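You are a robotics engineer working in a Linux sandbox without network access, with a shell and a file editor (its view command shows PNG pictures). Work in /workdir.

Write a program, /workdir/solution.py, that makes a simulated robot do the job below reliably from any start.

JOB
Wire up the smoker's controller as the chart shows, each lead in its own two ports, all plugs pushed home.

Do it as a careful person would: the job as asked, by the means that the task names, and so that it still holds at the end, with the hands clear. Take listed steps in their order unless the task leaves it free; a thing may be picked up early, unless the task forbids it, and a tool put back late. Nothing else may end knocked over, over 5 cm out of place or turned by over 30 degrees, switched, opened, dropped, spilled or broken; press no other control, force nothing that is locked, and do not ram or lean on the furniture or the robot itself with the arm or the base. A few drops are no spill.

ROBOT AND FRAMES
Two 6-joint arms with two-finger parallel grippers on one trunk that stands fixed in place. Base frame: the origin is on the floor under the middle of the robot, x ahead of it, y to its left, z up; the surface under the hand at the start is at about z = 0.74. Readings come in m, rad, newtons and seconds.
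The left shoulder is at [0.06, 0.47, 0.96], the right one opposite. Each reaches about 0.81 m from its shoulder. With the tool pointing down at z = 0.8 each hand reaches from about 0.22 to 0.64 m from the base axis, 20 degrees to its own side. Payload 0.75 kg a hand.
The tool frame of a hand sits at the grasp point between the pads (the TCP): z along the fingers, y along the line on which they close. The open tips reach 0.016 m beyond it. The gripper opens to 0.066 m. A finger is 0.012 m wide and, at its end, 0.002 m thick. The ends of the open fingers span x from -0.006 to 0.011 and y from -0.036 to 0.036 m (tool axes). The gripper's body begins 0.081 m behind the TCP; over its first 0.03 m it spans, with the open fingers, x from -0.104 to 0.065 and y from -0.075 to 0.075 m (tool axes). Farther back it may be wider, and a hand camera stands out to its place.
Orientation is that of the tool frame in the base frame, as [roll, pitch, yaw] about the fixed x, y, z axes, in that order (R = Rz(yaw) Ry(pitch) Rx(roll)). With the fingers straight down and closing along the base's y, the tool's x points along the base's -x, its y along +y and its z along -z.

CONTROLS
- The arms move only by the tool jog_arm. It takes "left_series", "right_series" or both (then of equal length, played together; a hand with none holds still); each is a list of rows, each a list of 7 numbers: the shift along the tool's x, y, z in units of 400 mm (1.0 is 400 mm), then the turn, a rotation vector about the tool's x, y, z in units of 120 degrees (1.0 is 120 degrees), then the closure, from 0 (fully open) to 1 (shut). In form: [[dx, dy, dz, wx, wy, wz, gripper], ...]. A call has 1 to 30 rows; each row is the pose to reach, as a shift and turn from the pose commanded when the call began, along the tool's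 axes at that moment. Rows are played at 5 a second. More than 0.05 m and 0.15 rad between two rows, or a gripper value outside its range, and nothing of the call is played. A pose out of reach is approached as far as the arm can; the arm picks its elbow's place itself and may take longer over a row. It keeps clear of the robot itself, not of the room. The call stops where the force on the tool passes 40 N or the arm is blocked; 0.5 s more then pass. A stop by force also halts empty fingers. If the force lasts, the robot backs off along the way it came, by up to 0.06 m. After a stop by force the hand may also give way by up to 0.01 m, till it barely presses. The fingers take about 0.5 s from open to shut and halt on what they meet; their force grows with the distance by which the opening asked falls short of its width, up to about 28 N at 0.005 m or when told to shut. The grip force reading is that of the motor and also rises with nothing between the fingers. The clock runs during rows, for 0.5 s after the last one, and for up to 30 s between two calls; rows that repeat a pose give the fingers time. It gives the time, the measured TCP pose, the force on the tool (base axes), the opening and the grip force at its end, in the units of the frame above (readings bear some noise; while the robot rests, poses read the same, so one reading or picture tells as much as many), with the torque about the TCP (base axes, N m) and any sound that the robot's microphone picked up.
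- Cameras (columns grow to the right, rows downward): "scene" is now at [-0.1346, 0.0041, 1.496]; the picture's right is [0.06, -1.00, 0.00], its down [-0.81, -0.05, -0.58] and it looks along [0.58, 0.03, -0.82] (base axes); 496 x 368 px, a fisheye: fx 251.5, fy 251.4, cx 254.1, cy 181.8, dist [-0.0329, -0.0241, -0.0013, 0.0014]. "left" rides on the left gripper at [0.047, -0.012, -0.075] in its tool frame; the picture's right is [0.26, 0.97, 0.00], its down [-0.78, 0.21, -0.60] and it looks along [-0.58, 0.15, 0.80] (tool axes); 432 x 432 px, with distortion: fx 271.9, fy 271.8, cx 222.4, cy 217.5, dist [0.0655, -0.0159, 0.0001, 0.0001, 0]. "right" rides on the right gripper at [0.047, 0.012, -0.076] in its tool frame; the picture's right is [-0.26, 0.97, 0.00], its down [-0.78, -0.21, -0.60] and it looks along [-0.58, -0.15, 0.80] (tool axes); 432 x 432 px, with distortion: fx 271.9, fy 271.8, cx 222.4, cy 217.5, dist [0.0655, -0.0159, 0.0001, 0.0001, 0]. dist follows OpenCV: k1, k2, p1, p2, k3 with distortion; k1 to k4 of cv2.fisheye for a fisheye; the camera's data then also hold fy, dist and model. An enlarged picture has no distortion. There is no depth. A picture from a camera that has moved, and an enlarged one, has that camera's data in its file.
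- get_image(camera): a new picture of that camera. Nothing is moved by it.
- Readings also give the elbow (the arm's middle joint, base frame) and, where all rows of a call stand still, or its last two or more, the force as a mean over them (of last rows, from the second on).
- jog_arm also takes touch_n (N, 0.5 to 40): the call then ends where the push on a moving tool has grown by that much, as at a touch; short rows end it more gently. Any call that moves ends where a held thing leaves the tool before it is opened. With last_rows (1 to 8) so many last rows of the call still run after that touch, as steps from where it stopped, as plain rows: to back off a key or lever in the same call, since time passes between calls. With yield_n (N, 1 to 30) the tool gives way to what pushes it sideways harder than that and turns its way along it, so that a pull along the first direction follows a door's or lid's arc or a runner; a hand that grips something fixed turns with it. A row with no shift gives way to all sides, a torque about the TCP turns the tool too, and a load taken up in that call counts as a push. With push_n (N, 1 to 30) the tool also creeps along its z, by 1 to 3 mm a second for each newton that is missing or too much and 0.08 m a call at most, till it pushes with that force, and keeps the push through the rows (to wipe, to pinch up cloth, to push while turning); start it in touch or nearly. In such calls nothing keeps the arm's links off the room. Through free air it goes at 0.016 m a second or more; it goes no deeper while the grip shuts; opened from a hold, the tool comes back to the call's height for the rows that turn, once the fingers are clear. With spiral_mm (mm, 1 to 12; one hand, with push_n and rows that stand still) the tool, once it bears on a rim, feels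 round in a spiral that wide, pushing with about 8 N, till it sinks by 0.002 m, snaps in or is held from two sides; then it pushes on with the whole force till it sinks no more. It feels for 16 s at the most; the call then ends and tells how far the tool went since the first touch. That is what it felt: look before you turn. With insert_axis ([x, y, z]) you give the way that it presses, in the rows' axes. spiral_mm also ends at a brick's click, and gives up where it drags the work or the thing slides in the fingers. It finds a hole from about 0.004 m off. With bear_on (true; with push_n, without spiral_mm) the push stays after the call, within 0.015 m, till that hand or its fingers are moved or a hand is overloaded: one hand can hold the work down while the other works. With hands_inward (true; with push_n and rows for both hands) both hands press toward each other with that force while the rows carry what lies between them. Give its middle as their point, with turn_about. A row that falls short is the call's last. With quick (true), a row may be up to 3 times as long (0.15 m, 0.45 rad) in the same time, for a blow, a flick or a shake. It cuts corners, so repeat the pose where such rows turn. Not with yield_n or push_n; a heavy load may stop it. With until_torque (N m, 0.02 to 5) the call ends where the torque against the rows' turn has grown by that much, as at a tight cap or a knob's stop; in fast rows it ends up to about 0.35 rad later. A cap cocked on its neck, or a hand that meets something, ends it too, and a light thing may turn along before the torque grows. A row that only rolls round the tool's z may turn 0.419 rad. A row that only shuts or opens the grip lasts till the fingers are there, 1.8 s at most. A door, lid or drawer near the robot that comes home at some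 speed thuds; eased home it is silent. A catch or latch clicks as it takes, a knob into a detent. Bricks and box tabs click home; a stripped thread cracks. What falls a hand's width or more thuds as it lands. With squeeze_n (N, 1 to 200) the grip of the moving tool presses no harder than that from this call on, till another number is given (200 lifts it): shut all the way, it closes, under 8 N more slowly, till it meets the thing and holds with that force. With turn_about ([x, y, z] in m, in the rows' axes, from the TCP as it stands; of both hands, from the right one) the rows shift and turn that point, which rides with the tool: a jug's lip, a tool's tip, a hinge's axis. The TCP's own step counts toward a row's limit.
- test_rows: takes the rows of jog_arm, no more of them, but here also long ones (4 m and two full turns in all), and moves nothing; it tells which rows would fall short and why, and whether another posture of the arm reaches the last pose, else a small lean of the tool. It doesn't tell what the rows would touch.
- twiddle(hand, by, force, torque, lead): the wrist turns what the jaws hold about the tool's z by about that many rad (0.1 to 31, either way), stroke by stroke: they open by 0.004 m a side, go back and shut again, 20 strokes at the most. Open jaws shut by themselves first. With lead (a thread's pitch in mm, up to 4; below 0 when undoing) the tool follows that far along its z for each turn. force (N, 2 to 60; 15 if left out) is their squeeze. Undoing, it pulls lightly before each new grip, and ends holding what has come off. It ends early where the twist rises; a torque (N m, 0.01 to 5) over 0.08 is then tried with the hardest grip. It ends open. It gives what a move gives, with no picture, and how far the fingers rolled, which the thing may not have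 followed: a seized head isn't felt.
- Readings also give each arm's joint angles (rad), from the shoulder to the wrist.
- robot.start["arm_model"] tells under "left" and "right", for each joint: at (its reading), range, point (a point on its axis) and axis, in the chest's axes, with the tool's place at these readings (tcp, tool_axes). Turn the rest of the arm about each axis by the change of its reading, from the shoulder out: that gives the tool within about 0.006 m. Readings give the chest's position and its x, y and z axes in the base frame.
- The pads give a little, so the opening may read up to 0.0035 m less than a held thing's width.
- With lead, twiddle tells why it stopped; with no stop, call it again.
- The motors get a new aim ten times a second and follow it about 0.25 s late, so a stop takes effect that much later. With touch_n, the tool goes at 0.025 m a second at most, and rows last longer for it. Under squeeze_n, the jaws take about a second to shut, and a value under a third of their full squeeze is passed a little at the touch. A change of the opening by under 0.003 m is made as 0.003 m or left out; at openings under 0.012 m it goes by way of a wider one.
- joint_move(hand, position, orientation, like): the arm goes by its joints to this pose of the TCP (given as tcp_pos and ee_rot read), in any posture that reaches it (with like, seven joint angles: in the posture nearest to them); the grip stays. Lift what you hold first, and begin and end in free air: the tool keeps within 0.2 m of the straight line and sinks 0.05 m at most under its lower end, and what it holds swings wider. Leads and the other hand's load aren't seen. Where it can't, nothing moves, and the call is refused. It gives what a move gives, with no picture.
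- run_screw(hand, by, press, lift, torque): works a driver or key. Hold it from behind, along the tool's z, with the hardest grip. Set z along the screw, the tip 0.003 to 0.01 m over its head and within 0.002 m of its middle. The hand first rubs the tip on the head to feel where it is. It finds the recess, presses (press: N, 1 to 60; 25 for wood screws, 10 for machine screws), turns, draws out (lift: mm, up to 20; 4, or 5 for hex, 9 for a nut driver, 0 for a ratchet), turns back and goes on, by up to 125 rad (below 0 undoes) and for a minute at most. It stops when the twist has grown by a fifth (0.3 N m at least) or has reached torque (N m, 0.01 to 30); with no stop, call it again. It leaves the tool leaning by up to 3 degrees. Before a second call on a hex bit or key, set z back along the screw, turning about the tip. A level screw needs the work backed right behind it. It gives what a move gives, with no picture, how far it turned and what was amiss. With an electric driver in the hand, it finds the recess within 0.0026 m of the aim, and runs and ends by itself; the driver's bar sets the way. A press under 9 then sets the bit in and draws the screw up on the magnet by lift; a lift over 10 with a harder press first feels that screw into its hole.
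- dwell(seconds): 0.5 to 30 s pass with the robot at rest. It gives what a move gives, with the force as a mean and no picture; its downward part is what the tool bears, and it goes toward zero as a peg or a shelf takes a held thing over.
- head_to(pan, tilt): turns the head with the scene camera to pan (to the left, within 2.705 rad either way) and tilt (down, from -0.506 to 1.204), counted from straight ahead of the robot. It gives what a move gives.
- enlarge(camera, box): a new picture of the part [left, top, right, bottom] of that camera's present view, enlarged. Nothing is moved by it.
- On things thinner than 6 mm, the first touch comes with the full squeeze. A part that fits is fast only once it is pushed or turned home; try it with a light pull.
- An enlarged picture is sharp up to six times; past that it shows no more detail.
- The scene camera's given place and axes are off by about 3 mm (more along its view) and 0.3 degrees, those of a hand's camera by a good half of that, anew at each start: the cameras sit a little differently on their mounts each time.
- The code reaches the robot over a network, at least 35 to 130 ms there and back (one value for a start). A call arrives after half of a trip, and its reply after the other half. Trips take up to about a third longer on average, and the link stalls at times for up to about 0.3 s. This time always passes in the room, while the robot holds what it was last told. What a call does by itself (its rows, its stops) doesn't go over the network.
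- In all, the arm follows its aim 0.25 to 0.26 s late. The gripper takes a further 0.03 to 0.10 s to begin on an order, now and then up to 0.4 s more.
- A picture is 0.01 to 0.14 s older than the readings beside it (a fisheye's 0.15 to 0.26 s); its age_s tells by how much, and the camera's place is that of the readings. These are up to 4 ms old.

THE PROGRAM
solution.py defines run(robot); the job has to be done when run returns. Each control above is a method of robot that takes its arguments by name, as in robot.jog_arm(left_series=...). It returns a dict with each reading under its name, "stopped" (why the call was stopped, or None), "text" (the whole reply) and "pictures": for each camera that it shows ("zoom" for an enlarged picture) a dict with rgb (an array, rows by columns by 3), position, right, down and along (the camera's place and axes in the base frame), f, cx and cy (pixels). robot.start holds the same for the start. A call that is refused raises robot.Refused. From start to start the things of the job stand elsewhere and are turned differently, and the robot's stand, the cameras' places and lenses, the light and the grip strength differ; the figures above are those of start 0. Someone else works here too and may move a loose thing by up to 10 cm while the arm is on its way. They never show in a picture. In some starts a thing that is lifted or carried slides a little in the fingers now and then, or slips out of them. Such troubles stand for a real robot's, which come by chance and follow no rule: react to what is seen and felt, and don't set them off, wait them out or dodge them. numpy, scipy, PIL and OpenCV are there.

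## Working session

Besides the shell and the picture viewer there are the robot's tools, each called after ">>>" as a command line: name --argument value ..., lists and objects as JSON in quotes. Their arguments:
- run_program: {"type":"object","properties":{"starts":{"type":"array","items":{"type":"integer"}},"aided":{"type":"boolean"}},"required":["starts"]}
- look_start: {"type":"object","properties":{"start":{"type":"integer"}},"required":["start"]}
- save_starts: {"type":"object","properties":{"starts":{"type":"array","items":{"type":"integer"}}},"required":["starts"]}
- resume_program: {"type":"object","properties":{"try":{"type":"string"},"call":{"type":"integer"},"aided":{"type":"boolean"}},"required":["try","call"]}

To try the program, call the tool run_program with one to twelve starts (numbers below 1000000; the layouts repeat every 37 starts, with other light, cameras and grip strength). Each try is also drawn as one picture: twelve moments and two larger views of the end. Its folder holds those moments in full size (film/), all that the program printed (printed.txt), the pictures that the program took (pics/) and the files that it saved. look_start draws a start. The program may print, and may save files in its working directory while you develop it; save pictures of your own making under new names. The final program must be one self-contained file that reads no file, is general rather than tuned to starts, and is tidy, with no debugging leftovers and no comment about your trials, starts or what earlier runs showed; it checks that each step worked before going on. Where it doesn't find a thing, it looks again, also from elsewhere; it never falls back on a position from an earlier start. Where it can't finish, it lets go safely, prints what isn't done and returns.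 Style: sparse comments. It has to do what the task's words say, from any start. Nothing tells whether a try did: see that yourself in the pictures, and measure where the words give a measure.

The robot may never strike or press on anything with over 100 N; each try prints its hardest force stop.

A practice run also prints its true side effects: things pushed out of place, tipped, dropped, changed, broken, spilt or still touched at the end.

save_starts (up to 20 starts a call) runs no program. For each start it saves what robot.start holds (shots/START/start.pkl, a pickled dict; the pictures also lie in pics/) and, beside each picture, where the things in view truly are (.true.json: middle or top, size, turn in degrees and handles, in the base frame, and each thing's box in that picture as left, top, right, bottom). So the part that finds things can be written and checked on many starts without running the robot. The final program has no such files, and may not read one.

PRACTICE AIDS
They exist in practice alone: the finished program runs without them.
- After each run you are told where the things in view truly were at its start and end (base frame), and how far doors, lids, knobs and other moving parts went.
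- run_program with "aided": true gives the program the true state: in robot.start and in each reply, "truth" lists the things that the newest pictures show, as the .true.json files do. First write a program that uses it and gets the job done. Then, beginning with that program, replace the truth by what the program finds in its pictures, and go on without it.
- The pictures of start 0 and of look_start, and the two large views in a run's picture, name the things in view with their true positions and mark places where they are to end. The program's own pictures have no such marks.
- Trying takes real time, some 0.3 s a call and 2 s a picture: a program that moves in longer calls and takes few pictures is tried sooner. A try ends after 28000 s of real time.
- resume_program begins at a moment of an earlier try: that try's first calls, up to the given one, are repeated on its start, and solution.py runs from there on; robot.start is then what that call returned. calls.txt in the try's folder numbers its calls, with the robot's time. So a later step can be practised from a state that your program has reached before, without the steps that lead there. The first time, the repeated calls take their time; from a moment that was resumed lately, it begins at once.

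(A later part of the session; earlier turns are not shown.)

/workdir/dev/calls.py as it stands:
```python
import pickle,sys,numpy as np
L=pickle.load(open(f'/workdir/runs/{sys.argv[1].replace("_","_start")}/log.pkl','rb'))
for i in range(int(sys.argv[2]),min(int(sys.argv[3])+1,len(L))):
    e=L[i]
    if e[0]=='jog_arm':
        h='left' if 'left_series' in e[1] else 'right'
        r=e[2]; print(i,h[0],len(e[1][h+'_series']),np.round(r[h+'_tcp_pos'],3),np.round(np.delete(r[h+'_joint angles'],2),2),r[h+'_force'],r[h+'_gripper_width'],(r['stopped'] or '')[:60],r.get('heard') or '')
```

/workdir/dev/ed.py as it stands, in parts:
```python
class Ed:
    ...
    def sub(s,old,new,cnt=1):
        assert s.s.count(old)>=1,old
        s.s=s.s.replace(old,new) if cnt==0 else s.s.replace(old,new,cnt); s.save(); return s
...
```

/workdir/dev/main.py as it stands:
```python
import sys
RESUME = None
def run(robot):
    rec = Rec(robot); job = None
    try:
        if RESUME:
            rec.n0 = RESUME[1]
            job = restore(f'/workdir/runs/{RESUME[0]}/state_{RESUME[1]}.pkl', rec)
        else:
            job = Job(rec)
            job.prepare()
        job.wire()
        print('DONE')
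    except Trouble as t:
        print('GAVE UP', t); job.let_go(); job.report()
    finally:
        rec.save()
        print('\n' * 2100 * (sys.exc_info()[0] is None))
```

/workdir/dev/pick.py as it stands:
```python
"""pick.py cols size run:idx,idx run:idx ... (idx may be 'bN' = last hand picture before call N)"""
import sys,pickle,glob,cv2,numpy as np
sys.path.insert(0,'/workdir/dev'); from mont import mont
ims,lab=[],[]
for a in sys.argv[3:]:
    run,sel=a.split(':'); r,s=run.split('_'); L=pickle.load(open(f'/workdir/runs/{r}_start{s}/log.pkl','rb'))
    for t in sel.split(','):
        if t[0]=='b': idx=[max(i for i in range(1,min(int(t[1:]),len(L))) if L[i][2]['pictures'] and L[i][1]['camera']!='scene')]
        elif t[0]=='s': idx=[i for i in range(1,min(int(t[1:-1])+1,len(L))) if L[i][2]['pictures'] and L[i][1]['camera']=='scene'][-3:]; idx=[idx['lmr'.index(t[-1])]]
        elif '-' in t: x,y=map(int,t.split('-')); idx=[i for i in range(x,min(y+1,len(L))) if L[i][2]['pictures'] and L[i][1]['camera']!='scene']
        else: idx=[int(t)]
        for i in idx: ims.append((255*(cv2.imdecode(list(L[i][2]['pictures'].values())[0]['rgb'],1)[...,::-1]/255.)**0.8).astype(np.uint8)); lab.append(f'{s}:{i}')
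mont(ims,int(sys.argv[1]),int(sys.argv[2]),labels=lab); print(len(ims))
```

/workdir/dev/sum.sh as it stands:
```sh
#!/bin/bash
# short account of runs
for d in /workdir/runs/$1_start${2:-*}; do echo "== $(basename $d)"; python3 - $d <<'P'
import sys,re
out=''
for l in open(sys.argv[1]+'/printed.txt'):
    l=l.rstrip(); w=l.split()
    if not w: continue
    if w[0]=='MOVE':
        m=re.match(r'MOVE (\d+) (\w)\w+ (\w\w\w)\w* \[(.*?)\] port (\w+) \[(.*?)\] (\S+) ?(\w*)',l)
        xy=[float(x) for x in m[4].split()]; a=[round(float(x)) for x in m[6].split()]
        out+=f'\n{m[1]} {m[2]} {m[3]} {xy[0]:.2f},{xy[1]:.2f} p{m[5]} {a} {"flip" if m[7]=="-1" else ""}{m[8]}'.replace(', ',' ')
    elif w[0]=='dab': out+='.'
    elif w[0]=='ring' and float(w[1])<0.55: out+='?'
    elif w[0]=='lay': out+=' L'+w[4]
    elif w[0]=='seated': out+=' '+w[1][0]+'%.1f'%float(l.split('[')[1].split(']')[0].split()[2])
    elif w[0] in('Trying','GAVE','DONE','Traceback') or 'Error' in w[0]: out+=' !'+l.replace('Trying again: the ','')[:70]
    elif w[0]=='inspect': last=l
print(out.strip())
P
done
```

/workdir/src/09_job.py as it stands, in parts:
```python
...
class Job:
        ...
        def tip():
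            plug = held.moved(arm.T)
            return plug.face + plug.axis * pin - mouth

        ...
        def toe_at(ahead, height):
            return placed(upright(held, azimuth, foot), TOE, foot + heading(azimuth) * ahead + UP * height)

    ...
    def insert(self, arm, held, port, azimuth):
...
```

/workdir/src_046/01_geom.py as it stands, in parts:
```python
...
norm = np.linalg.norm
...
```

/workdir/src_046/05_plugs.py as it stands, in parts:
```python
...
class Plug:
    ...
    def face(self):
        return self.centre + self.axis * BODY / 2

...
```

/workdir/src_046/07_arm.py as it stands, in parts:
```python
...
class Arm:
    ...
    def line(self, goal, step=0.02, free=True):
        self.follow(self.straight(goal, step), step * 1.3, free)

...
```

View /workdir/pics/m.png

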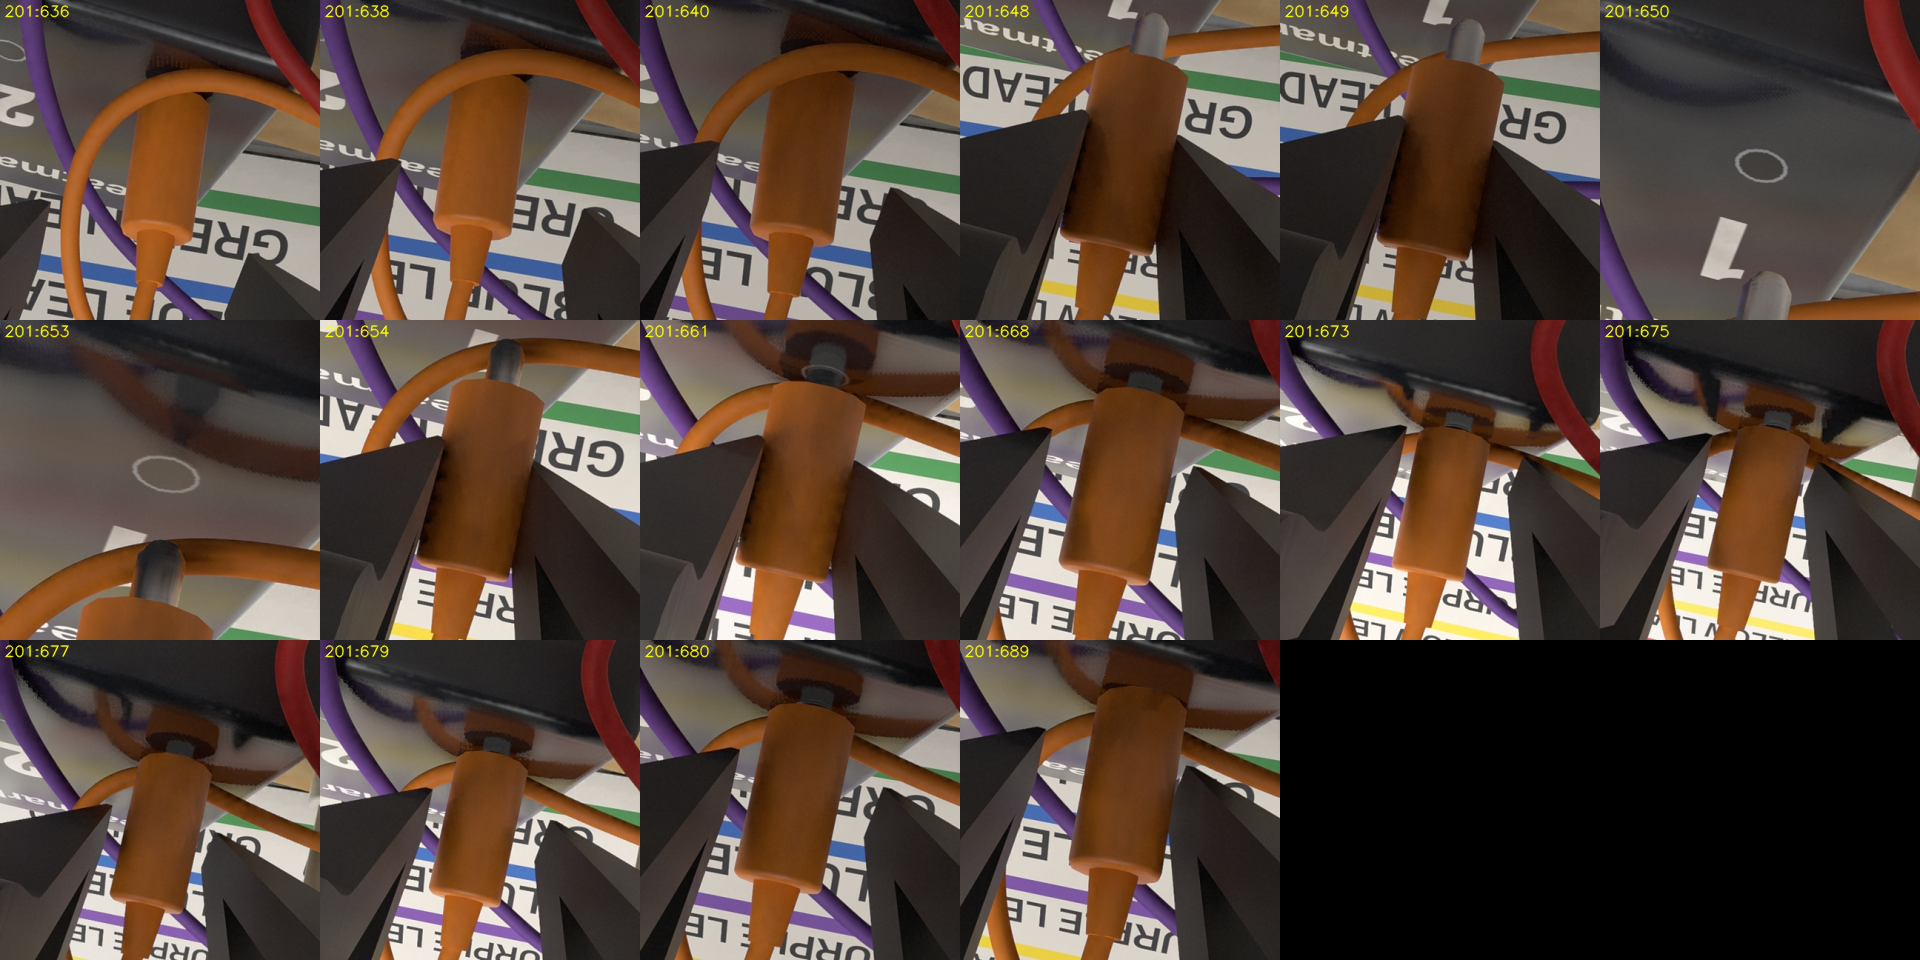

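```bash
cd /workdir; sed -n '/MOVE 6[0-9] /,/^MOVE 2[0-9][0-9]/p' runs/046_start161/printed.txt | grep -v "push\|ring\|dab" | cut -c1-190 | head -70; echo; sed -n '/MOVE 334 /,/^MOVE 406/p' runs/046_start190/printed.txt | grep -v "push\|ring\|dab" | cut -c1-190; echo; sed -n '/MOVE 561 /,/^MOVE 633/p' runs/046_start201/printed.txt | grep -v "push\|ring\|dab" | cut -c1-190
```

```text
MOVE 334 left red [0.4949 0.463 ] port 7 [ 32. -15. -10.  0.] 1 
 sight 2 0.8875 [0.491 0.4635 0.7476] [-0.8666 0.4976 -0.038 ]
 sight 3 0.8875 [0.4911 0.4632 0.7476] [-0.8653 0.5009 -0.02 ]
 sight 3 0.8875 [0.4911 0.4636 0.748 ] [-0.8644 0.5023 -0.021 ]
 down [ 32. -15.  0.] 0.0372 [ 2.2 -0.1 0.2] [10.8 -1.8 2.9]
 in hand 7 0.6062 [5.2 0.5 9.8] [ 0.2 24.2] 0.0136
 in hand 1 0.625 [6.8 0.5 9.8] [-0.2 17.3] 0.0136
Trying again: the red plug sits badly in the fingers.
MARK 356 t 530
inspect 0:0.79/-0.1 8:0.87/-0.5 10:0.71/-0.4 11:0.82/-0.1 3:0.81/-0.9 5:0.62/0.7 4:0.82/-0.3
survey red0:0.503/0.493/-132/0.63 ora0:0.431/-0.134/108/0.93,0.508/-0.456/-66/0.91 pur0:0.288/0.333/84/0.95,0.270/-0.001/-96/0.94
options red:-6.8 ora:14.8 pur:7.9
MOVE 362 left red [0.5029 0.493 ] port 7 [40. 15. 0. 0.] 1 
 sight 3 0.8812 [0.4944 0.4897 0.7529] [ 0.662  0.5753 -0.4804]
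Trying again: the left wrist would have to swing round.
MARK 367 t 547
inspect 0:0.79/-0.1 8:0.87/-0.5 10:0.71/-0.2 11:0.82/-0.1 3:0.81/-0.8 5:0.62/0.7 4:0.82/-0.3
survey red0:0.503/0.493/-132/0.64 ora0:0.431/-0.134/108/0.93,0.508/-0.456/-72/0.92 pur0:0.288/0.333/84/0.95,0.270/-0.001/-96/0.94
options red:-4.7 ora:14.9 pur:7.9
MOVE 373 left red [0.5029 0.493 ] port 7 [ 32.  0. -10.  0.] 1 
 sight 3 0.8812 [0.4944 0.49  0.7528] [ 0.6721 0.5763 -0.465 ]
Trying again: the left arm does not reach there.
MARK 378 t 562
inspect 0:0.79/-0.1 8:0.87/-0.5 10:0.74/-0.6 11:0.82/-0.1 3:0.82/-0.9 5:0.61/0.7 4:0.82/-0.3
survey red0:0.503/0.493/-126/0.64 ora0:0.431/-0.134/108/0.93,0.508/-0.456/-66/0.91 pur0:0.288/0.333/84/0.95,0.270/-0.001/-96/0.94
options red:-2.6 ora:14.8 pur:7.9
MOVE 384 left red [0.5029 0.493 ] port 7 [ 24. -15. -10.  0.] 1 
 sight 3 0.875 [0.4946 0.49  0.7527] [ 0.6731 0.5777 -0.4617]
Trying again: the left arm does not reach there.
MARK 389 t 578
inspect 0:0.79/-0.1 8:0.87/-0.5 10:0.76/-0.9 11:0.82/-0.1 3:0.81/-0.9 5:0.62/0.7 4:0.82/-0.3
survey red0:0.503/0.493/-126/0.63 ora0:0.431/-0.134/108/0.93,0.508/-0.456/-66/0.91 pur0:0.288/0.333/84/0.95,0.270/-0.001/-96/0.94
options red:1.8 ora:14.8 pur:7.9
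MOVE 395 left red [0.5029 0.493 ] port 7 [40. 0. 0. 0.] 1 
 sight 3 0.8812 [0.4946 0.4896 0.7531] [ 0.6615 0.5741 -0.4826]
Trying again: the left wrist would have to swing round.
MARK 400 t 594
inspect 0:0.79/-0.1 8:0.87/-0.5 10:0.72/-1.1 11:0.82/-0.1 3:0.81/-0.9 5:0.62/0.7 4:0.82/-0.3
survey red0:0.503/0.493/-132/0.64 ora0:0.431/-0.134/108/0.93,0.508/-0.456/-66/0.92 pur0:0.288/0.333/84/0.95,0.270/-0.001/-96/0.94
options red:-0.9 ora:14.8 pur:7.9
MOVE 406 left red [0.5029 0.2739] port 0 [ 40.  0.  0. -60.] 1 UNPLUG

MOVE 561 right purple [ 0.3825 -0.075 ] port None [-20.  0.  0.  0.] 1 
 sight 3 0.85 [ 0.3806 -0.0737 0.7512] [-0.9781 -0.0264 -0.2066]
 sight 3 0.8438 [ 0.3815 -0.0733 0.754 ] [-0.8671 -0.0508 -0.4955]
 sight 2 0.7063 [ 0.3817 -0.0734 0.7533] [-0.7914 -0.0631 -0.608 ]
 down [-20.  0.  0.] 0.034 [ 0.6167 0.9282 -0.4259] [1.6 2.9 3. ]
 in hand 7 0.65 [4.7 0. 5.8] [ -0.9 -25.5] 0.0137
 set down 8.8 [ 0.3713 -0.1473 0.7475] [-0.3274 -0.9449 0.0001]
MARK 578 t 863
inspect 1:0.79/0.1 0:0.78/0.2 2:0.71/0.0 6:0.61/0.1 7:0.79/-0.3 8:0.53/-0.2 10:0.76/-0.4 11:0.73/-0.3 3:0.67/-0.1 5:0.81/0.0 4:0.57/-0.4
survey pur1:0.376/-0.149/-156/0.95
options pur:-3.6
MOVE 584 right purple [ 0.3765 -0.149 ] port None [ 0. 15. 0. 0.] 1 
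 sight 3 0.85 [ 0.374 -0.1469 0.7495] [-0.7998 -0.5979 0.053 ]
 sight 3 0.8938 [ 0.3735 -0.1471 0.7511] [-0.7296 -0.5645 -0.3859]
 sight 3 0.825 [ 0.3746 -0.1475 0.7526] [-0.7291 -0.5657 -0.3853]
 down [0. 0. 0.] 0.034 [-0.8936 0.6383 1.484 ] [-1.4 -0.8 -7.8]
 in hand 1 0.6125 [ 4.9 0.1 11.4] [0.6  1.1741] 0.0133
 set down 1.0692 [ 0.2697 -0.0856 0.7475] [-0.7727 -0.6347 -0.  ]
MARK 601 t 896
inspect 1:0.80/0.1 0:0.78/0.2 2:0.82/0.9 6:0.62/-0.4 7:0.50/-0.5 8:0.81/-0.4 10:0.74/-0.4 11:0.72/-0.2 3:0.68/-0.1 5:0.81/0.0 4:0.58/-0.3
survey pur1:0.328/-0.083/-174/0.90
options pur:-4.0
MOVE 607 right purple [ 0.3285 -0.083 ] port None [-20.  0.  0.  0.] -1 
 sight 2 0.8812 [ 0.3272 -0.0827 0.7469] [-0.9975 -0.0562 0.0423]
 sight 2 0.8625 [ 0.3276 -0.0825 0.7473] [-0.9982 -0.0551 0.0227]
 sight 1 0.8375 [ 0.3276 -0.0825 0.7475] [-0.9984 -0.0559 0.0086]
 down [-20.  0.  0.] 0.034 [-0.2874 -1.0841 1.3511] [ 7.4 7.8 -6.2]
 in hand 1 0.5938 [ 1.5 0.2 10.7] [-0.2 21.4] 0.0137
 set down 1.2199 [ 0.2217 -0.0183 0.7475] [-0.9409 -0.3386 -0.  ]
Leaving another way: the right arm fell short of a pose.
MARK 627 t 934
The red plug has come out of its port.
inspect 1:0.82/0.1 0:0.77/0.2 2:0.80/1.2 6:0.82/1.7 7:0.00/0.0 8:0.81/-0.3 10:0.77/-0.5 11:0.72/-0.2 3:0.67/-0.1 5:0.81/0.0 4:0.57/-0.3
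survey red1:0.409/0.007/168/0.83 pur1:0.307/0.010/156/0.93
MOVE 633 left orange [ 0.4611 -0.0084] port 6 [40. 0. 0. 0.] 1 UNPLUG
```

```bash
cd /workdir; python3 dev/calls.py 046_201 614 628 | cut -c1-220; python3 dev/pick.py 3 600 046_201:s604l,s604m,606,s630l,s630m,632; grep -n "^62[0-9]" runs/046_start201/calls.txt | cut -c1-200; sed -n '/^MOVE 123/,/^MOVE 2[0-9][0-9]/p' runs/046_start161/printed.txt | grep -v "push\|ring\|dab" | cut -c1-190 | head -50; grep -B22 "^MOVE 123" runs/046_start161/printed.txt | grep -v "push\|ring\|dab" | cut -c1-190
```

```text
614 r 1 [ 0.334 -0.071  0.763] [ 0.87  0.88  1.22  0.24  1.29 -2.45] [3.0, 3.1, 4.1] 0.0344  
616 r 4 [ 0.334 -0.071  0.754] [ 0.88  0.89  1.24  0.23  1.25 -2.46] [9.0, 7.5, 11.9] 0.0338  
617 r 1 [ 0.334 -0.072  0.754] [ 0.88  0.88  1.25  0.23  1.24 -2.46] [7.4, 7.8, -6.2] 0.0344  
618 r 4 [ 0.334 -0.072  0.755] [ 0.88  0.88  1.25  0.23  1.24 -2.46] [6.6, 8.0, -0.1] 0.0137  
619 r 4 [ 0.321 -0.072  0.802] [ 0.9   0.76  1.31  0.23  1.29 -2.42] [11.1, 12.5, -5.1] 0.0137  
621 r 7 [ 0.248 -0.012  0.794] [ 1.1   0.86  1.15  0.2   1.36 -2.44] [3.3, -16.7, 4.4] 0.0137  
622 r 6 [ 0.217 -0.003  0.755] [ 1.16  0.93  1.15  0.23  1.31 -2.47] [1.7, -14.3, 6.2] 0.0137  pop
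623 r 3 [ 0.209 -0.     0.754] [ 1.17  0.94  1.15  0.24  1.31 -2.48] [1.3, -7.3, 6.7] 0.0301  
624 r 8 [0.202 0.002 0.754] [ 1.18  0.94  1.15  0.25  1.31 -2.48] [-1.4, -4.7, 2.8] 0.0295  
625 r 1 [0.202 0.002 0.754] [ 1.18  0.93  1.15  0.26  1.31 -2.48] [-1.5, 5.5, 5.2] 0.0292  
626 r 5 [0.202 0.    0.806] [ 1.18  0.85  1.14  0.25  1.42 -2.46] [-0.3, -1.6, -7.3] 0.0295  
627 r 27 [ 0.305 -0.539  1.041] [-0.26 -0.37  2.01 -0.02  1.46 -0.29] [10.1, -2.4, 2.9] 0.0295  
6
620:620 918.7 s enlarge
621:621 921.3 s jog_arm
622:622 923.1 s jog_arm
623:623 924.5 s jog_arm
624:624 925.3 s jog_arm
625:625 926.1 s jog_arm
626:626 927.8 s jog_arm
627:627 933.9 s jog_arm
628:628 934.0 s enlarge
629:629 934.6 s enlarge
MOVE 123 left orange [0.4696 0.0966] port 6 [40. 0. 0. 60.] 1 UNPLUG
 stands 0.8812 [-1.4845 -0.5499 1.7944]
 stands 0.8562 [-1.0848 -0.5929 1.5573]
 stands 0.7188 [ 0.0681 -0.4683 1.0662]
 pull 8 [-0.4908 -0.8899 0.6277] [ -0.5 -0.2 -18. ] 0.0136 
 pull 11 [-0.2888 -1.2999 1.2428] [ -3.3 -1.5 -18.7] 0.0136 
 pull 14 [ 0.3236 -1.4767 1.831 ] [ -3.4 -1.3 -22.7] 0.0136 
 pull 17 [ 11. -10.1 45.4] [-1.  0.4 -6.6] 0.0136 pop
 in hand 1 0.85 [ 4.6 -0.1 10.1] [ 1. 34.1] 0.0136
 lay None 20 0 0.17 15 17
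 in hand 1 0.8313 [ 4.6 -0. 10.5] [ 1.1 35.4] 0.0136
 in hand 1 0.7625 [ 4.9 -0.1 10.1] [ 0.5 32. ] 0.0136
 stands 0.625 [ 0.602  0.4518 -0.7009]
 seated True [ 0.602  0.4518 -0.7009] [ 0.0004 -0.0129 -0.9999]
MARK 157 t 246
inspect 6:0.84/-0.6
survey red0:0.297/0.401/96/0.95,0.330/0.069/-84/0.94 ora1:0.416/0.015/18/0.56 yel0:0.453/0.441/78/0.92 gre0:0.257/-0.364/-84/0.95,0.226/-0.032/90/0.84 blu0:0.262/-0.023/96/0.95,0.311/-0.353/
options ora:-6.5 red:7.3 yel:23.1 gre:4.1 blu:7.7 pur:5.8
MOVE 163 left orange [0.4163 0.015 ] port 1 [ 40. -15.  0.  0.] 1 
 sight 3 0.8688 [0.4025 0.0108 0.7536] [-0.6101 -0.562 -0.5585]
Trying again: the left arm does not reach there.
MARK 168 t 272
inspect 6:0.84/-0.6
survey red0:0.297/0.401/96/0.95,0.330/0.069/-84/0.94 ora1:0.416/0.015/18/0.57 yel0:0.453/0.441/78/0.92 gre0:0.257/-0.364/-84/0.95,0.226/-0.032/90/0.84 blu0:0.262/-0.023/96/0.95,0.311/-0.353/
options ora:-3.8 red:7.3 yel:23.1 gre:4.1 blu:7.6 pur:5.8
MOVE 174 left orange [0.4163 0.015 ] port 1 [ 32. -15.  0.  0.] 1 
 sight 2 0.8688 [0.4024 0.0109 0.7541] [-0.5972 -0.556 -0.5782]
Trying again: the left arm does not reach there.
MARK 179 t 297
inspect 6:0.84/-0.6
survey red0:0.297/0.401/96/0.95,0.330/0.069/-84/0.94 ora1:0.416/0.015/18/0.57 yel0:0.453/0.441/78/0.92 gre0:0.257/-0.364/-84/0.95,0.226/-0.032/90/0.84 blu0:0.262/-0.023/96/0.95,0.311/-0.353/
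options ora:-0.8 red:7.3 yel:23.1 gre:4.1 blu:7.7 pur:5.8
MOVE 185 left orange [0.4163 0.015 ] port 1 [24. 0. 10. 0.] 1 
 sight 2 0.8562 [0.4024 0.0108 0.7559] [-0.5759 -0.5366 -0.6168]
Trying again: the left arm does not reach there.
MARK 190 t 321
inspect 6:0.84/-0.6
survey red0:0.297/0.401/96/0.95,0.330/0.069/-84/0.94 yel0:0.453/0.441/78/0.92 gre0:0.257/-0.364/-84/0.95,0.226/-0.032/90/0.84 blu0:0.262/-0.023/96/0.95,0.311/-0.353/-84/0.94 pur0:0.245/0.085
options ora:6.7 red:7.3 yel:23.1 gre:4.1 blu:7.7 pur:5.8
MOVE 196 right green [ 0.2573 -0.364 ] port 4 [ 40. -30.  0. 60.] 1 
 sight 2 0.8375 [ 0.2563 -0.3599 0.7476] [ 0.0974 -0.9952 -0.0023]
 sight 3 0.875 [ 0.256 -0.3598 0.7461] [ 0.0955 -0.9954 -0.0053]
 sight 2 0.875 [ 0.2561 -0.3602 0.7462] [ 0.098 -0.995 -0.0168]
 down [ 40. -30.  0.] 0.0421 [0.2393 0.8385 0.0975] [4.5 2.7 4.8]
 in hand 2 0.75 [ 8.3 0.2 15.7] [ 1.2 40.2] 0.0136
 lay None 20 0 0.17 19 21
 in hand 7 0.6625 [ 8.1 -0.1 17.7] [ 0.1 35.3] 0.0136
 in hand 1 0.5687 [ 8.5 0.2 16. ] [-0.4 35.6] 0.0136
 in hand 1 0.6 [ 8.  0.2 16.7] [ 0.5 37.7] 0.0136
 stands 0.8375 [-0.7514 0.0574 -0.1499]
survey ora0:0.398/-0.345/-84/0.94 gre0:0.256/-0.362/-84/0.92 blu0:0.310/-0.351/-84/0.93
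options ora:14.8
MOVE 86 right orange [ 0.3983 -0.345 ] port 6 [32. 0. 20. 60.] 1 
 sight 2 0.8875 [ 0.3968 -0.3447 0.7485] [ 0.129 -0.9916 -0.0054]
 sight 3 0.8875 [ 0.3969 -0.3445 0.7475] [ 0.1313 -0.9912 -0.018 ]
 sight 3 0.8875 [ 0.3967 -0.3444 0.7471] [ 0.1326 -0.9911 -0.0146]
 down [32. 0. 0.] 0.034 [-1.2017 0.3547 -0.5287] [-9.4 -6.7 5.8]
 in hand 1 0.7 [ 3.7 0.3 12. ] [ 0.8 30.5] 0.0135
 lay 45 20 0 0.17 39 12
 in hand 1 0.7312 [ 3.5 0.3 12.2] [ 0.2 31.6] 0.0135
 in hand 1 0.6937 [ 3.5 0.4 12.1] [ 0.2 31. ] 0.0135
 stands 0.7125 [-0.1156 -0.1392 -0.0515]
 seated True [-0.1156 -0.1392 -0.0515] [ 0.0018 0.0171 -0.9999]
MARK 117 t 184
inspect 6:0.86/-0.6
survey red0:0.297/0.401/96/0.95,0.330/0.069/-84/0.94 yel0:0.453/0.441/78/0.92 gre0:0.257/-0.364/-84/0.95,0.226/-0.032/90/0.84 blu0:0.262/-0.023/96/0.95,0.311/-0.353/-84/0.94 pur0:0.245/0.085
options ora:3.9 red:7.3 yel:23.1 gre:4.1 blu:7.7 pur:5.8
MOVE 123 left orange [0.4696 0.0966] port 6 [40. 0. 0. 60.] 1 UNPLUG
```

View /workdir/pics/m.png

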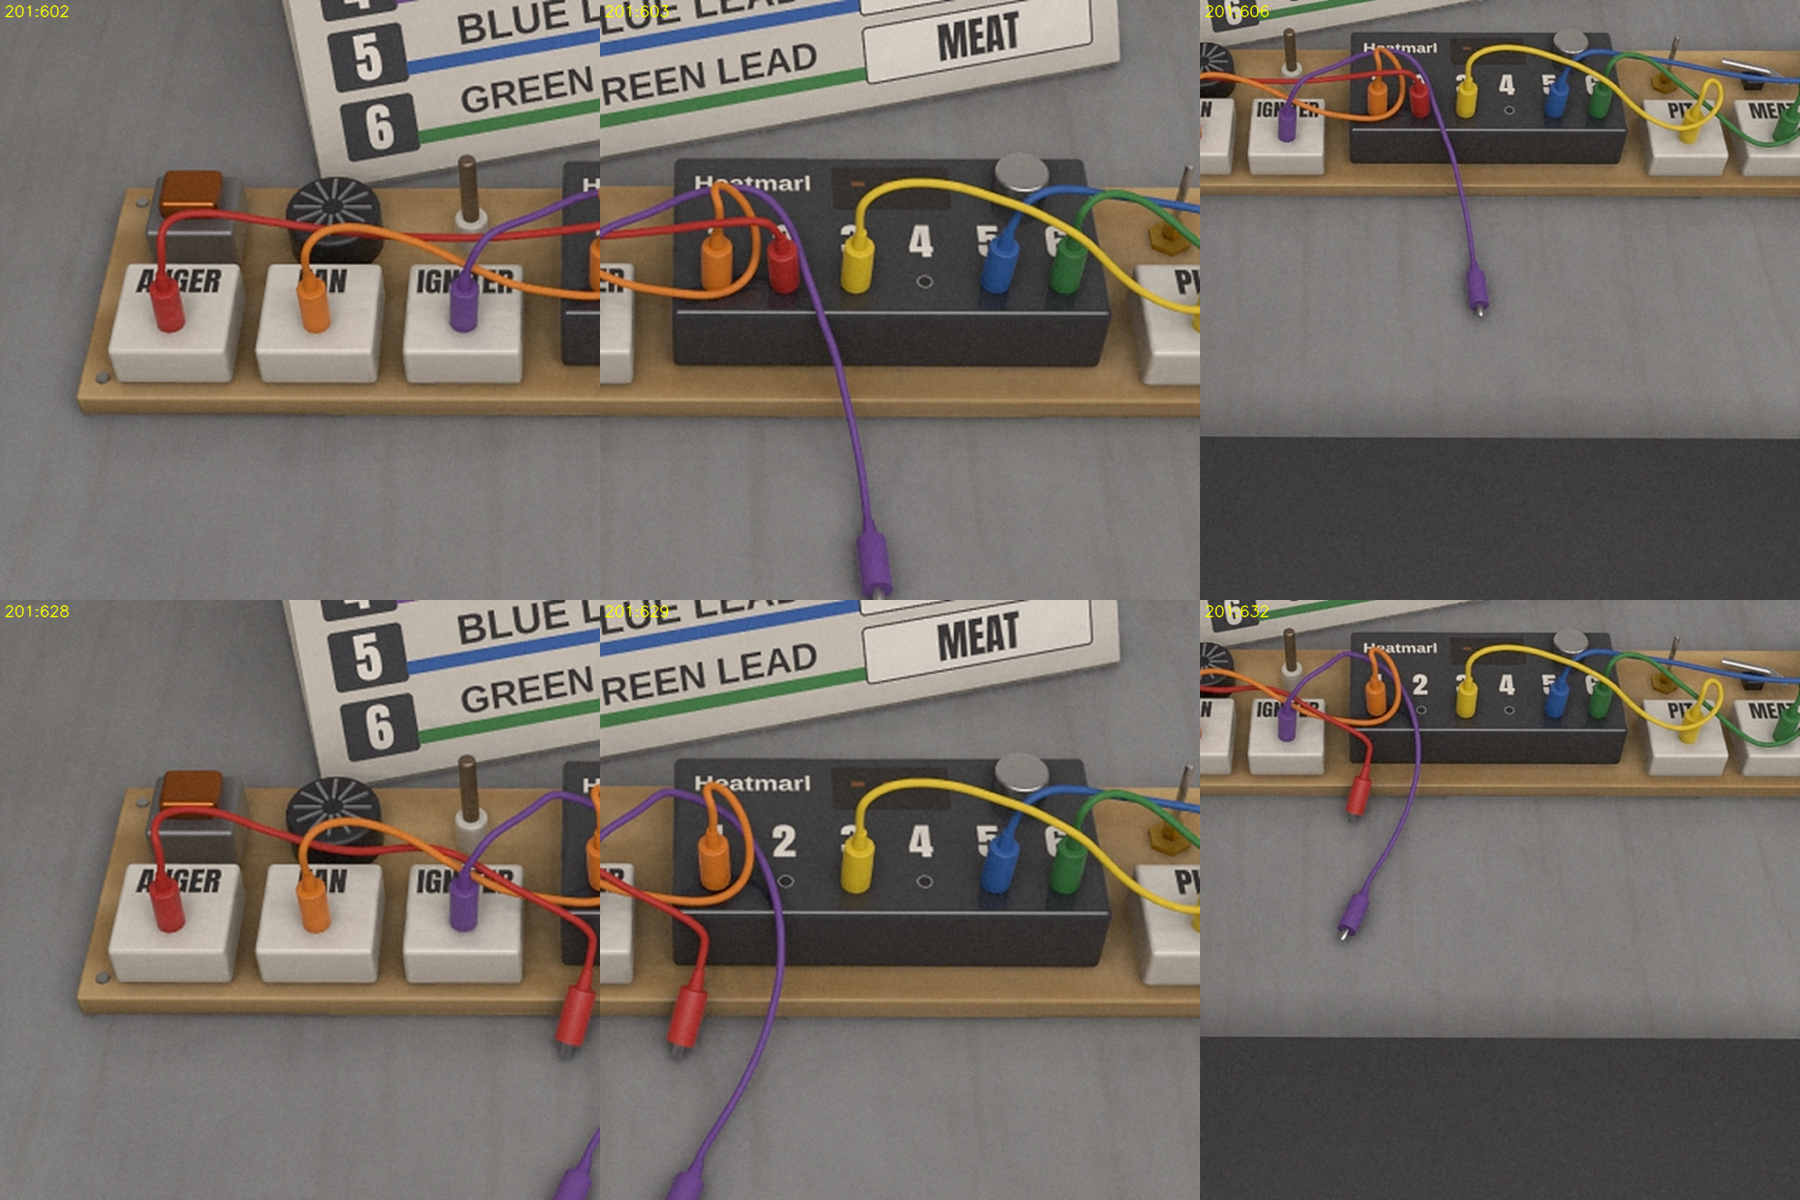

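```bash
cd /workdir; dev/sum.sh 046 201; grep -A22 "^MOVE 52[0-9]" runs/046_start201/printed.txt | grep "MOVE\|lay\|survey\|options" | cut -c1-200; for f in runs/03[27]_* runs/034_* runs/04[26]_*; do python3 - $f <<'E'
import sys,re,numpy as np
T=[l.rstrip() for l in open(sys.argv[1]+'/printed.txt') if l.strip()]
seated=set()
for i,l in enumerate(T):
    if l.startswith('inspect'): seated={int(a) for a,b in re.findall(r'(\d+):([\d.]+)/',l) if float(b)>0.3}
    m=re.match(r'MOVE (\d+) (\w)\w+ (\w\w\w)\w* \[(.*?)\] port (\w+) \[(.*?)\]',l)
    if m and m[5] in('2','3'):
        a=[round(float(x)) for x in m[6].split()]
        p=int(m[5]); toward=a[3]*(1 if p==2 else -1)
        if a[3] and toward>0:
            nxt=next((x for x in T[i+1:] if x.startswith('MOVE')),'')
            print(sys.argv[1][5:],m[1],m[2],m[3],p,a,sorted(s for s in seated if s>=6),'->',nxt[5:70])
E
done
```

```text
== 046_start201
66 r gre 0.26,-0.49 p4 [40 -30 -40 20]  L0.17. T-0.7
108 r gre 0.34,-0.38 pNone [0 0 0 0] 
131 r gre 0.30,-0.50 p11 [40 0 0 0] . T-0.1
168 r blu 0.33,-0.18 p5 [32 0 -30 30]  L0.17. T-0.1
205 r blu 0.30,-0.60 p10 [40 0 0 0] . T0.1
242 r yel 0.35,-0.08 p3 [24 15 -40 20]  L0.17. T-0.5
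278 r yel 0.27,-0.41 p8 [32 15 0 0] . T0.1
312 r ora 0.31,-0.41 p6 [40 0 -10 50]  L0.17. T-0.3
347 l ora 0.39,-0.07 pNone [40 -15 0 0] flip !orange plug lies otherwise than it seemed.
359 r ora 0.39,-0.07 pNone [-20 0 0 0]  !orange plug lies otherwise than it seemed.
370 r ora 0.39,-0.07 pNone [0 -15 0 0] flipROLL
393 r ora 0.29,-0.16 p1 [24 15 40 0] . T0.2
428 l red 0.28,0.34 p0 [40 0 0 -60]  L0.17. T0.4
465 l red 0.46,0.32 pNone [0 0 0 0] 
488 l red 0.30,0.33 p7 [40 0 -10 0] . T0.1
525 l pur 0.24,-0.03 p2 [40 -45 -20 40]  L0.17. T-0.0
561 r pur 0.38,-0.07 pNone [-20 0 0 0] 
584 r pur 0.38,-0.15 pNone [0 15 0 0] 
607 r pur 0.33,-0.08 pNone [-20 0 0 0] flip
633 l ora 0.46,-0.01 p6 [40 0 0 0] UNPLUG. T1.3
697 r pur 0.31,0.01 p9 [24 -30 0 0] . T0.1
734 r red 0.41,0.01 pNone [-20 0 0 0] ROLL !red plug is not in plain view where it was.
745 l red 0.41,0.01 pNone [-20 0 0 0] ROLL !red plug is not in plain view where it was.
756 l red 0.45,0.21 p0 [40 0 20 -40] UNPLUG L0.17. T-0.2
795 l red 0.39,0.25 p7 [40 0 -10 0] . T-0.0 !DONE
MOVE 525 left purple [ 0.2415 -0.034 ] port 2 [ 40. -45. -20. 40.] 1 
 lay None 30 0 0.17 20 17
survey pur1:0.382/-0.075/180/0.93
options pur:-3.3
MOVE 561 right purple [ 0.3825 -0.075 ] port None [-20.  0.  0.  0.] 1 
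032_start95 341 l pur 2 [40, 0, -20, 40] [8, 10, 11] -> 377 left purple [ 0.3605 -0.084 ] port 9 [ 40. 30. -20.  0.] 1
032_start96 283 l pur 2 [40, 0, -20, 40] [7, 10, 11] -> 320 right purple [0.3651 0.012 ] port 9 [ 40. -15.  0.  0.] 1
032_start96 382 r yel 3 [40, 0, 40, -20] [7, 9, 10, 11] -> 425 right yellow [ 0.3831 -0.21 ] port 8 [24. 0. 0. 0.] 1
037_start133 586 r yel 3 [40, 0, 40, -20] [6, 7, 9, 10, 11] -> 628 right yellow [ 0.372 -0.19 ] port 8 [40. 0. 0. 0.] 1
034_start118 408 l pur 2 [40, -15, -20, 40] [6, 8, 10, 11] -> 443 right purple [0.3213 0.014 ] port None [0. 0. 0. 0.] 1
034_start122 283 l pur 2 [40, 0, -20, 40] [8, 10, 11] -> 317 right purple [ 0.3689 -0.117 ] port 9 [24. 0. 0. 0.] 1
042_start151 329 l pur 2 [32, 0, -20, 40] [8, 10, 11] -> 364 left purple [ 0.3768 -0.083 ] port 9 [ 40. 30. -20.  0.] 1
042_start169 323 l pur 2 [40, 0, -20, 40] [8, 10, 11] -> 375 left purple [0.359 0.033] port 9 [ 24. 15. -20.  0.] 1
042_start170 324 l pur 2 [40, 0, -20, 40] [6, 10, 11] -> 361 right purple [ 0.3618 -0.118 ] port 9 [ 32. -15.  0.  0.] 1
042_start170 630 r yel 3 [40, 0, 40, -20] [6, 7, 9, 10, 11] -> 668 right yellow [ 0.3228 -0.181 ] port 8 [40. 0. 0. 0.] 1
046_start201 525 l pur 2 [40, -45, -20, 40] [6, 7, 8, 10, 11] -> 561 right purple [ 0.3825 -0.075 ] port None [-20.  0.  0.  0.] 1
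046_start207 337 l pur 2 [40, 0, -20, 40] [6, 10, 11] -> 372 right purple [ 0.3588 -0.086 ] port 9 [ 32. -15.  0.  0.] 1
046_start207 560 r yel 3 [40, 0, 40, -20] [6, 7, 9, 10, 11] -> 601 right yellow [ 0.3688 -0.192 ] port 8 [40. 0. 0. 0.] 1
```

```bash
cd /workdir; python3 - <<'E'
import sys; sys.path.insert(0,'dev')
from ed import Ed
e=Ed('09')
e.sub('''        arm.line(toe_at(-0.014, 0.01))
        arm.line(toe_at(-0.014, 0.003))
        arm.line(toe_at(-0.012, -0.001), 0.005, free=False)
''','''        arm.line(toe_at(-0.01, 0.01))
        arm.line(toe_at(-0.008, 0.004))
        arm.line(toe_at(-0.007, -0.001), 0.005, free=False)
''')
e.sub("for ahead, height in ((0, lid), (far, lid), (far, 0.014), (0, 0.014)):","for ahead, height in ((0.002, lid), (far, lid), (far, 0.014), (0, 0.014)):")
e.sub("HOME = (0.0009, 0.0014)","HOME = (0.0009, 0.0017)")
e.sub('''            if 'snap' in heard or not entering or face[2] < -0.003 or norm(face[:2]) > 0.004:
''','''            propped = force > 15 and before[2] - 0.0008 < face[2] < 0.003
            if 'snap' in heard or propped or not entering or face[2] < -0.003 or norm(face[:2]) > 0.004:
''')
e.sub("(stalled or tip()[2] < 0.002 - pin)","(stalled or tip()[2] < 0.004 - pin)")
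e.sub("near and known.axis @ plug.axis > 0.8:","near and (known.axis @ plug.axis > 0.8 or plug.fit < 0.7):")
E
diff src_046/09_job.py src/09_job.py; dev/build.sh dev/main.py; rm -rf src_047; cp -r src src_047
```

```text
15c15
< HOME = (0.0009, 0.0014)  # and the most that is seen under one that is home, before and after it was heard to snap
---
> HOME = (0.0009, 0.0017)  # and the most that is seen under one that is home, before and after it was heard to snap
114c114
<             if known.colour == plug.colour and near and known.axis @ plug.axis > 0.8:
---
>             if known.colour == plug.colour and near and (known.axis @ plug.axis > 0.8 or plug.fit < 0.7):
452c452,453
<             if 'snap' in heard or not entering or face[2] < -0.003 or norm(face[:2]) > 0.004:
---
>             propped = force > 15 and before[2] - 0.0008 < face[2] < 0.003
>             if 'snap' in heard or propped or not entering or face[2] < -0.003 or norm(face[:2]) > 0.004:
504c505
<                     if snapped or entered() and (stalled or tip()[2] < 0.002 - pin):
---
>                     if snapped or entered() and (stalled or tip()[2] < 0.004 - pin):
519,521c520,522
<         arm.line(toe_at(-0.014, 0.01))
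<         arm.line(toe_at(-0.014, 0.003))
<         arm.line(toe_at(-0.012, -0.001), 0.005, free=False)
---
>         arm.line(toe_at(-0.01, 0.01))
>         arm.line(toe_at(-0.008, 0.004))
>         arm.line(toe_at(-0.007, -0.001), 0.005, free=False)
523c524
<         for ahead, height in ((0, lid), (far, lid), (far, 0.014), (0, 0.014)):
---
>         for ahead, height in ((0.002, lid), (far, lid), (far, 0.014), (0, 0.014)):
built
```

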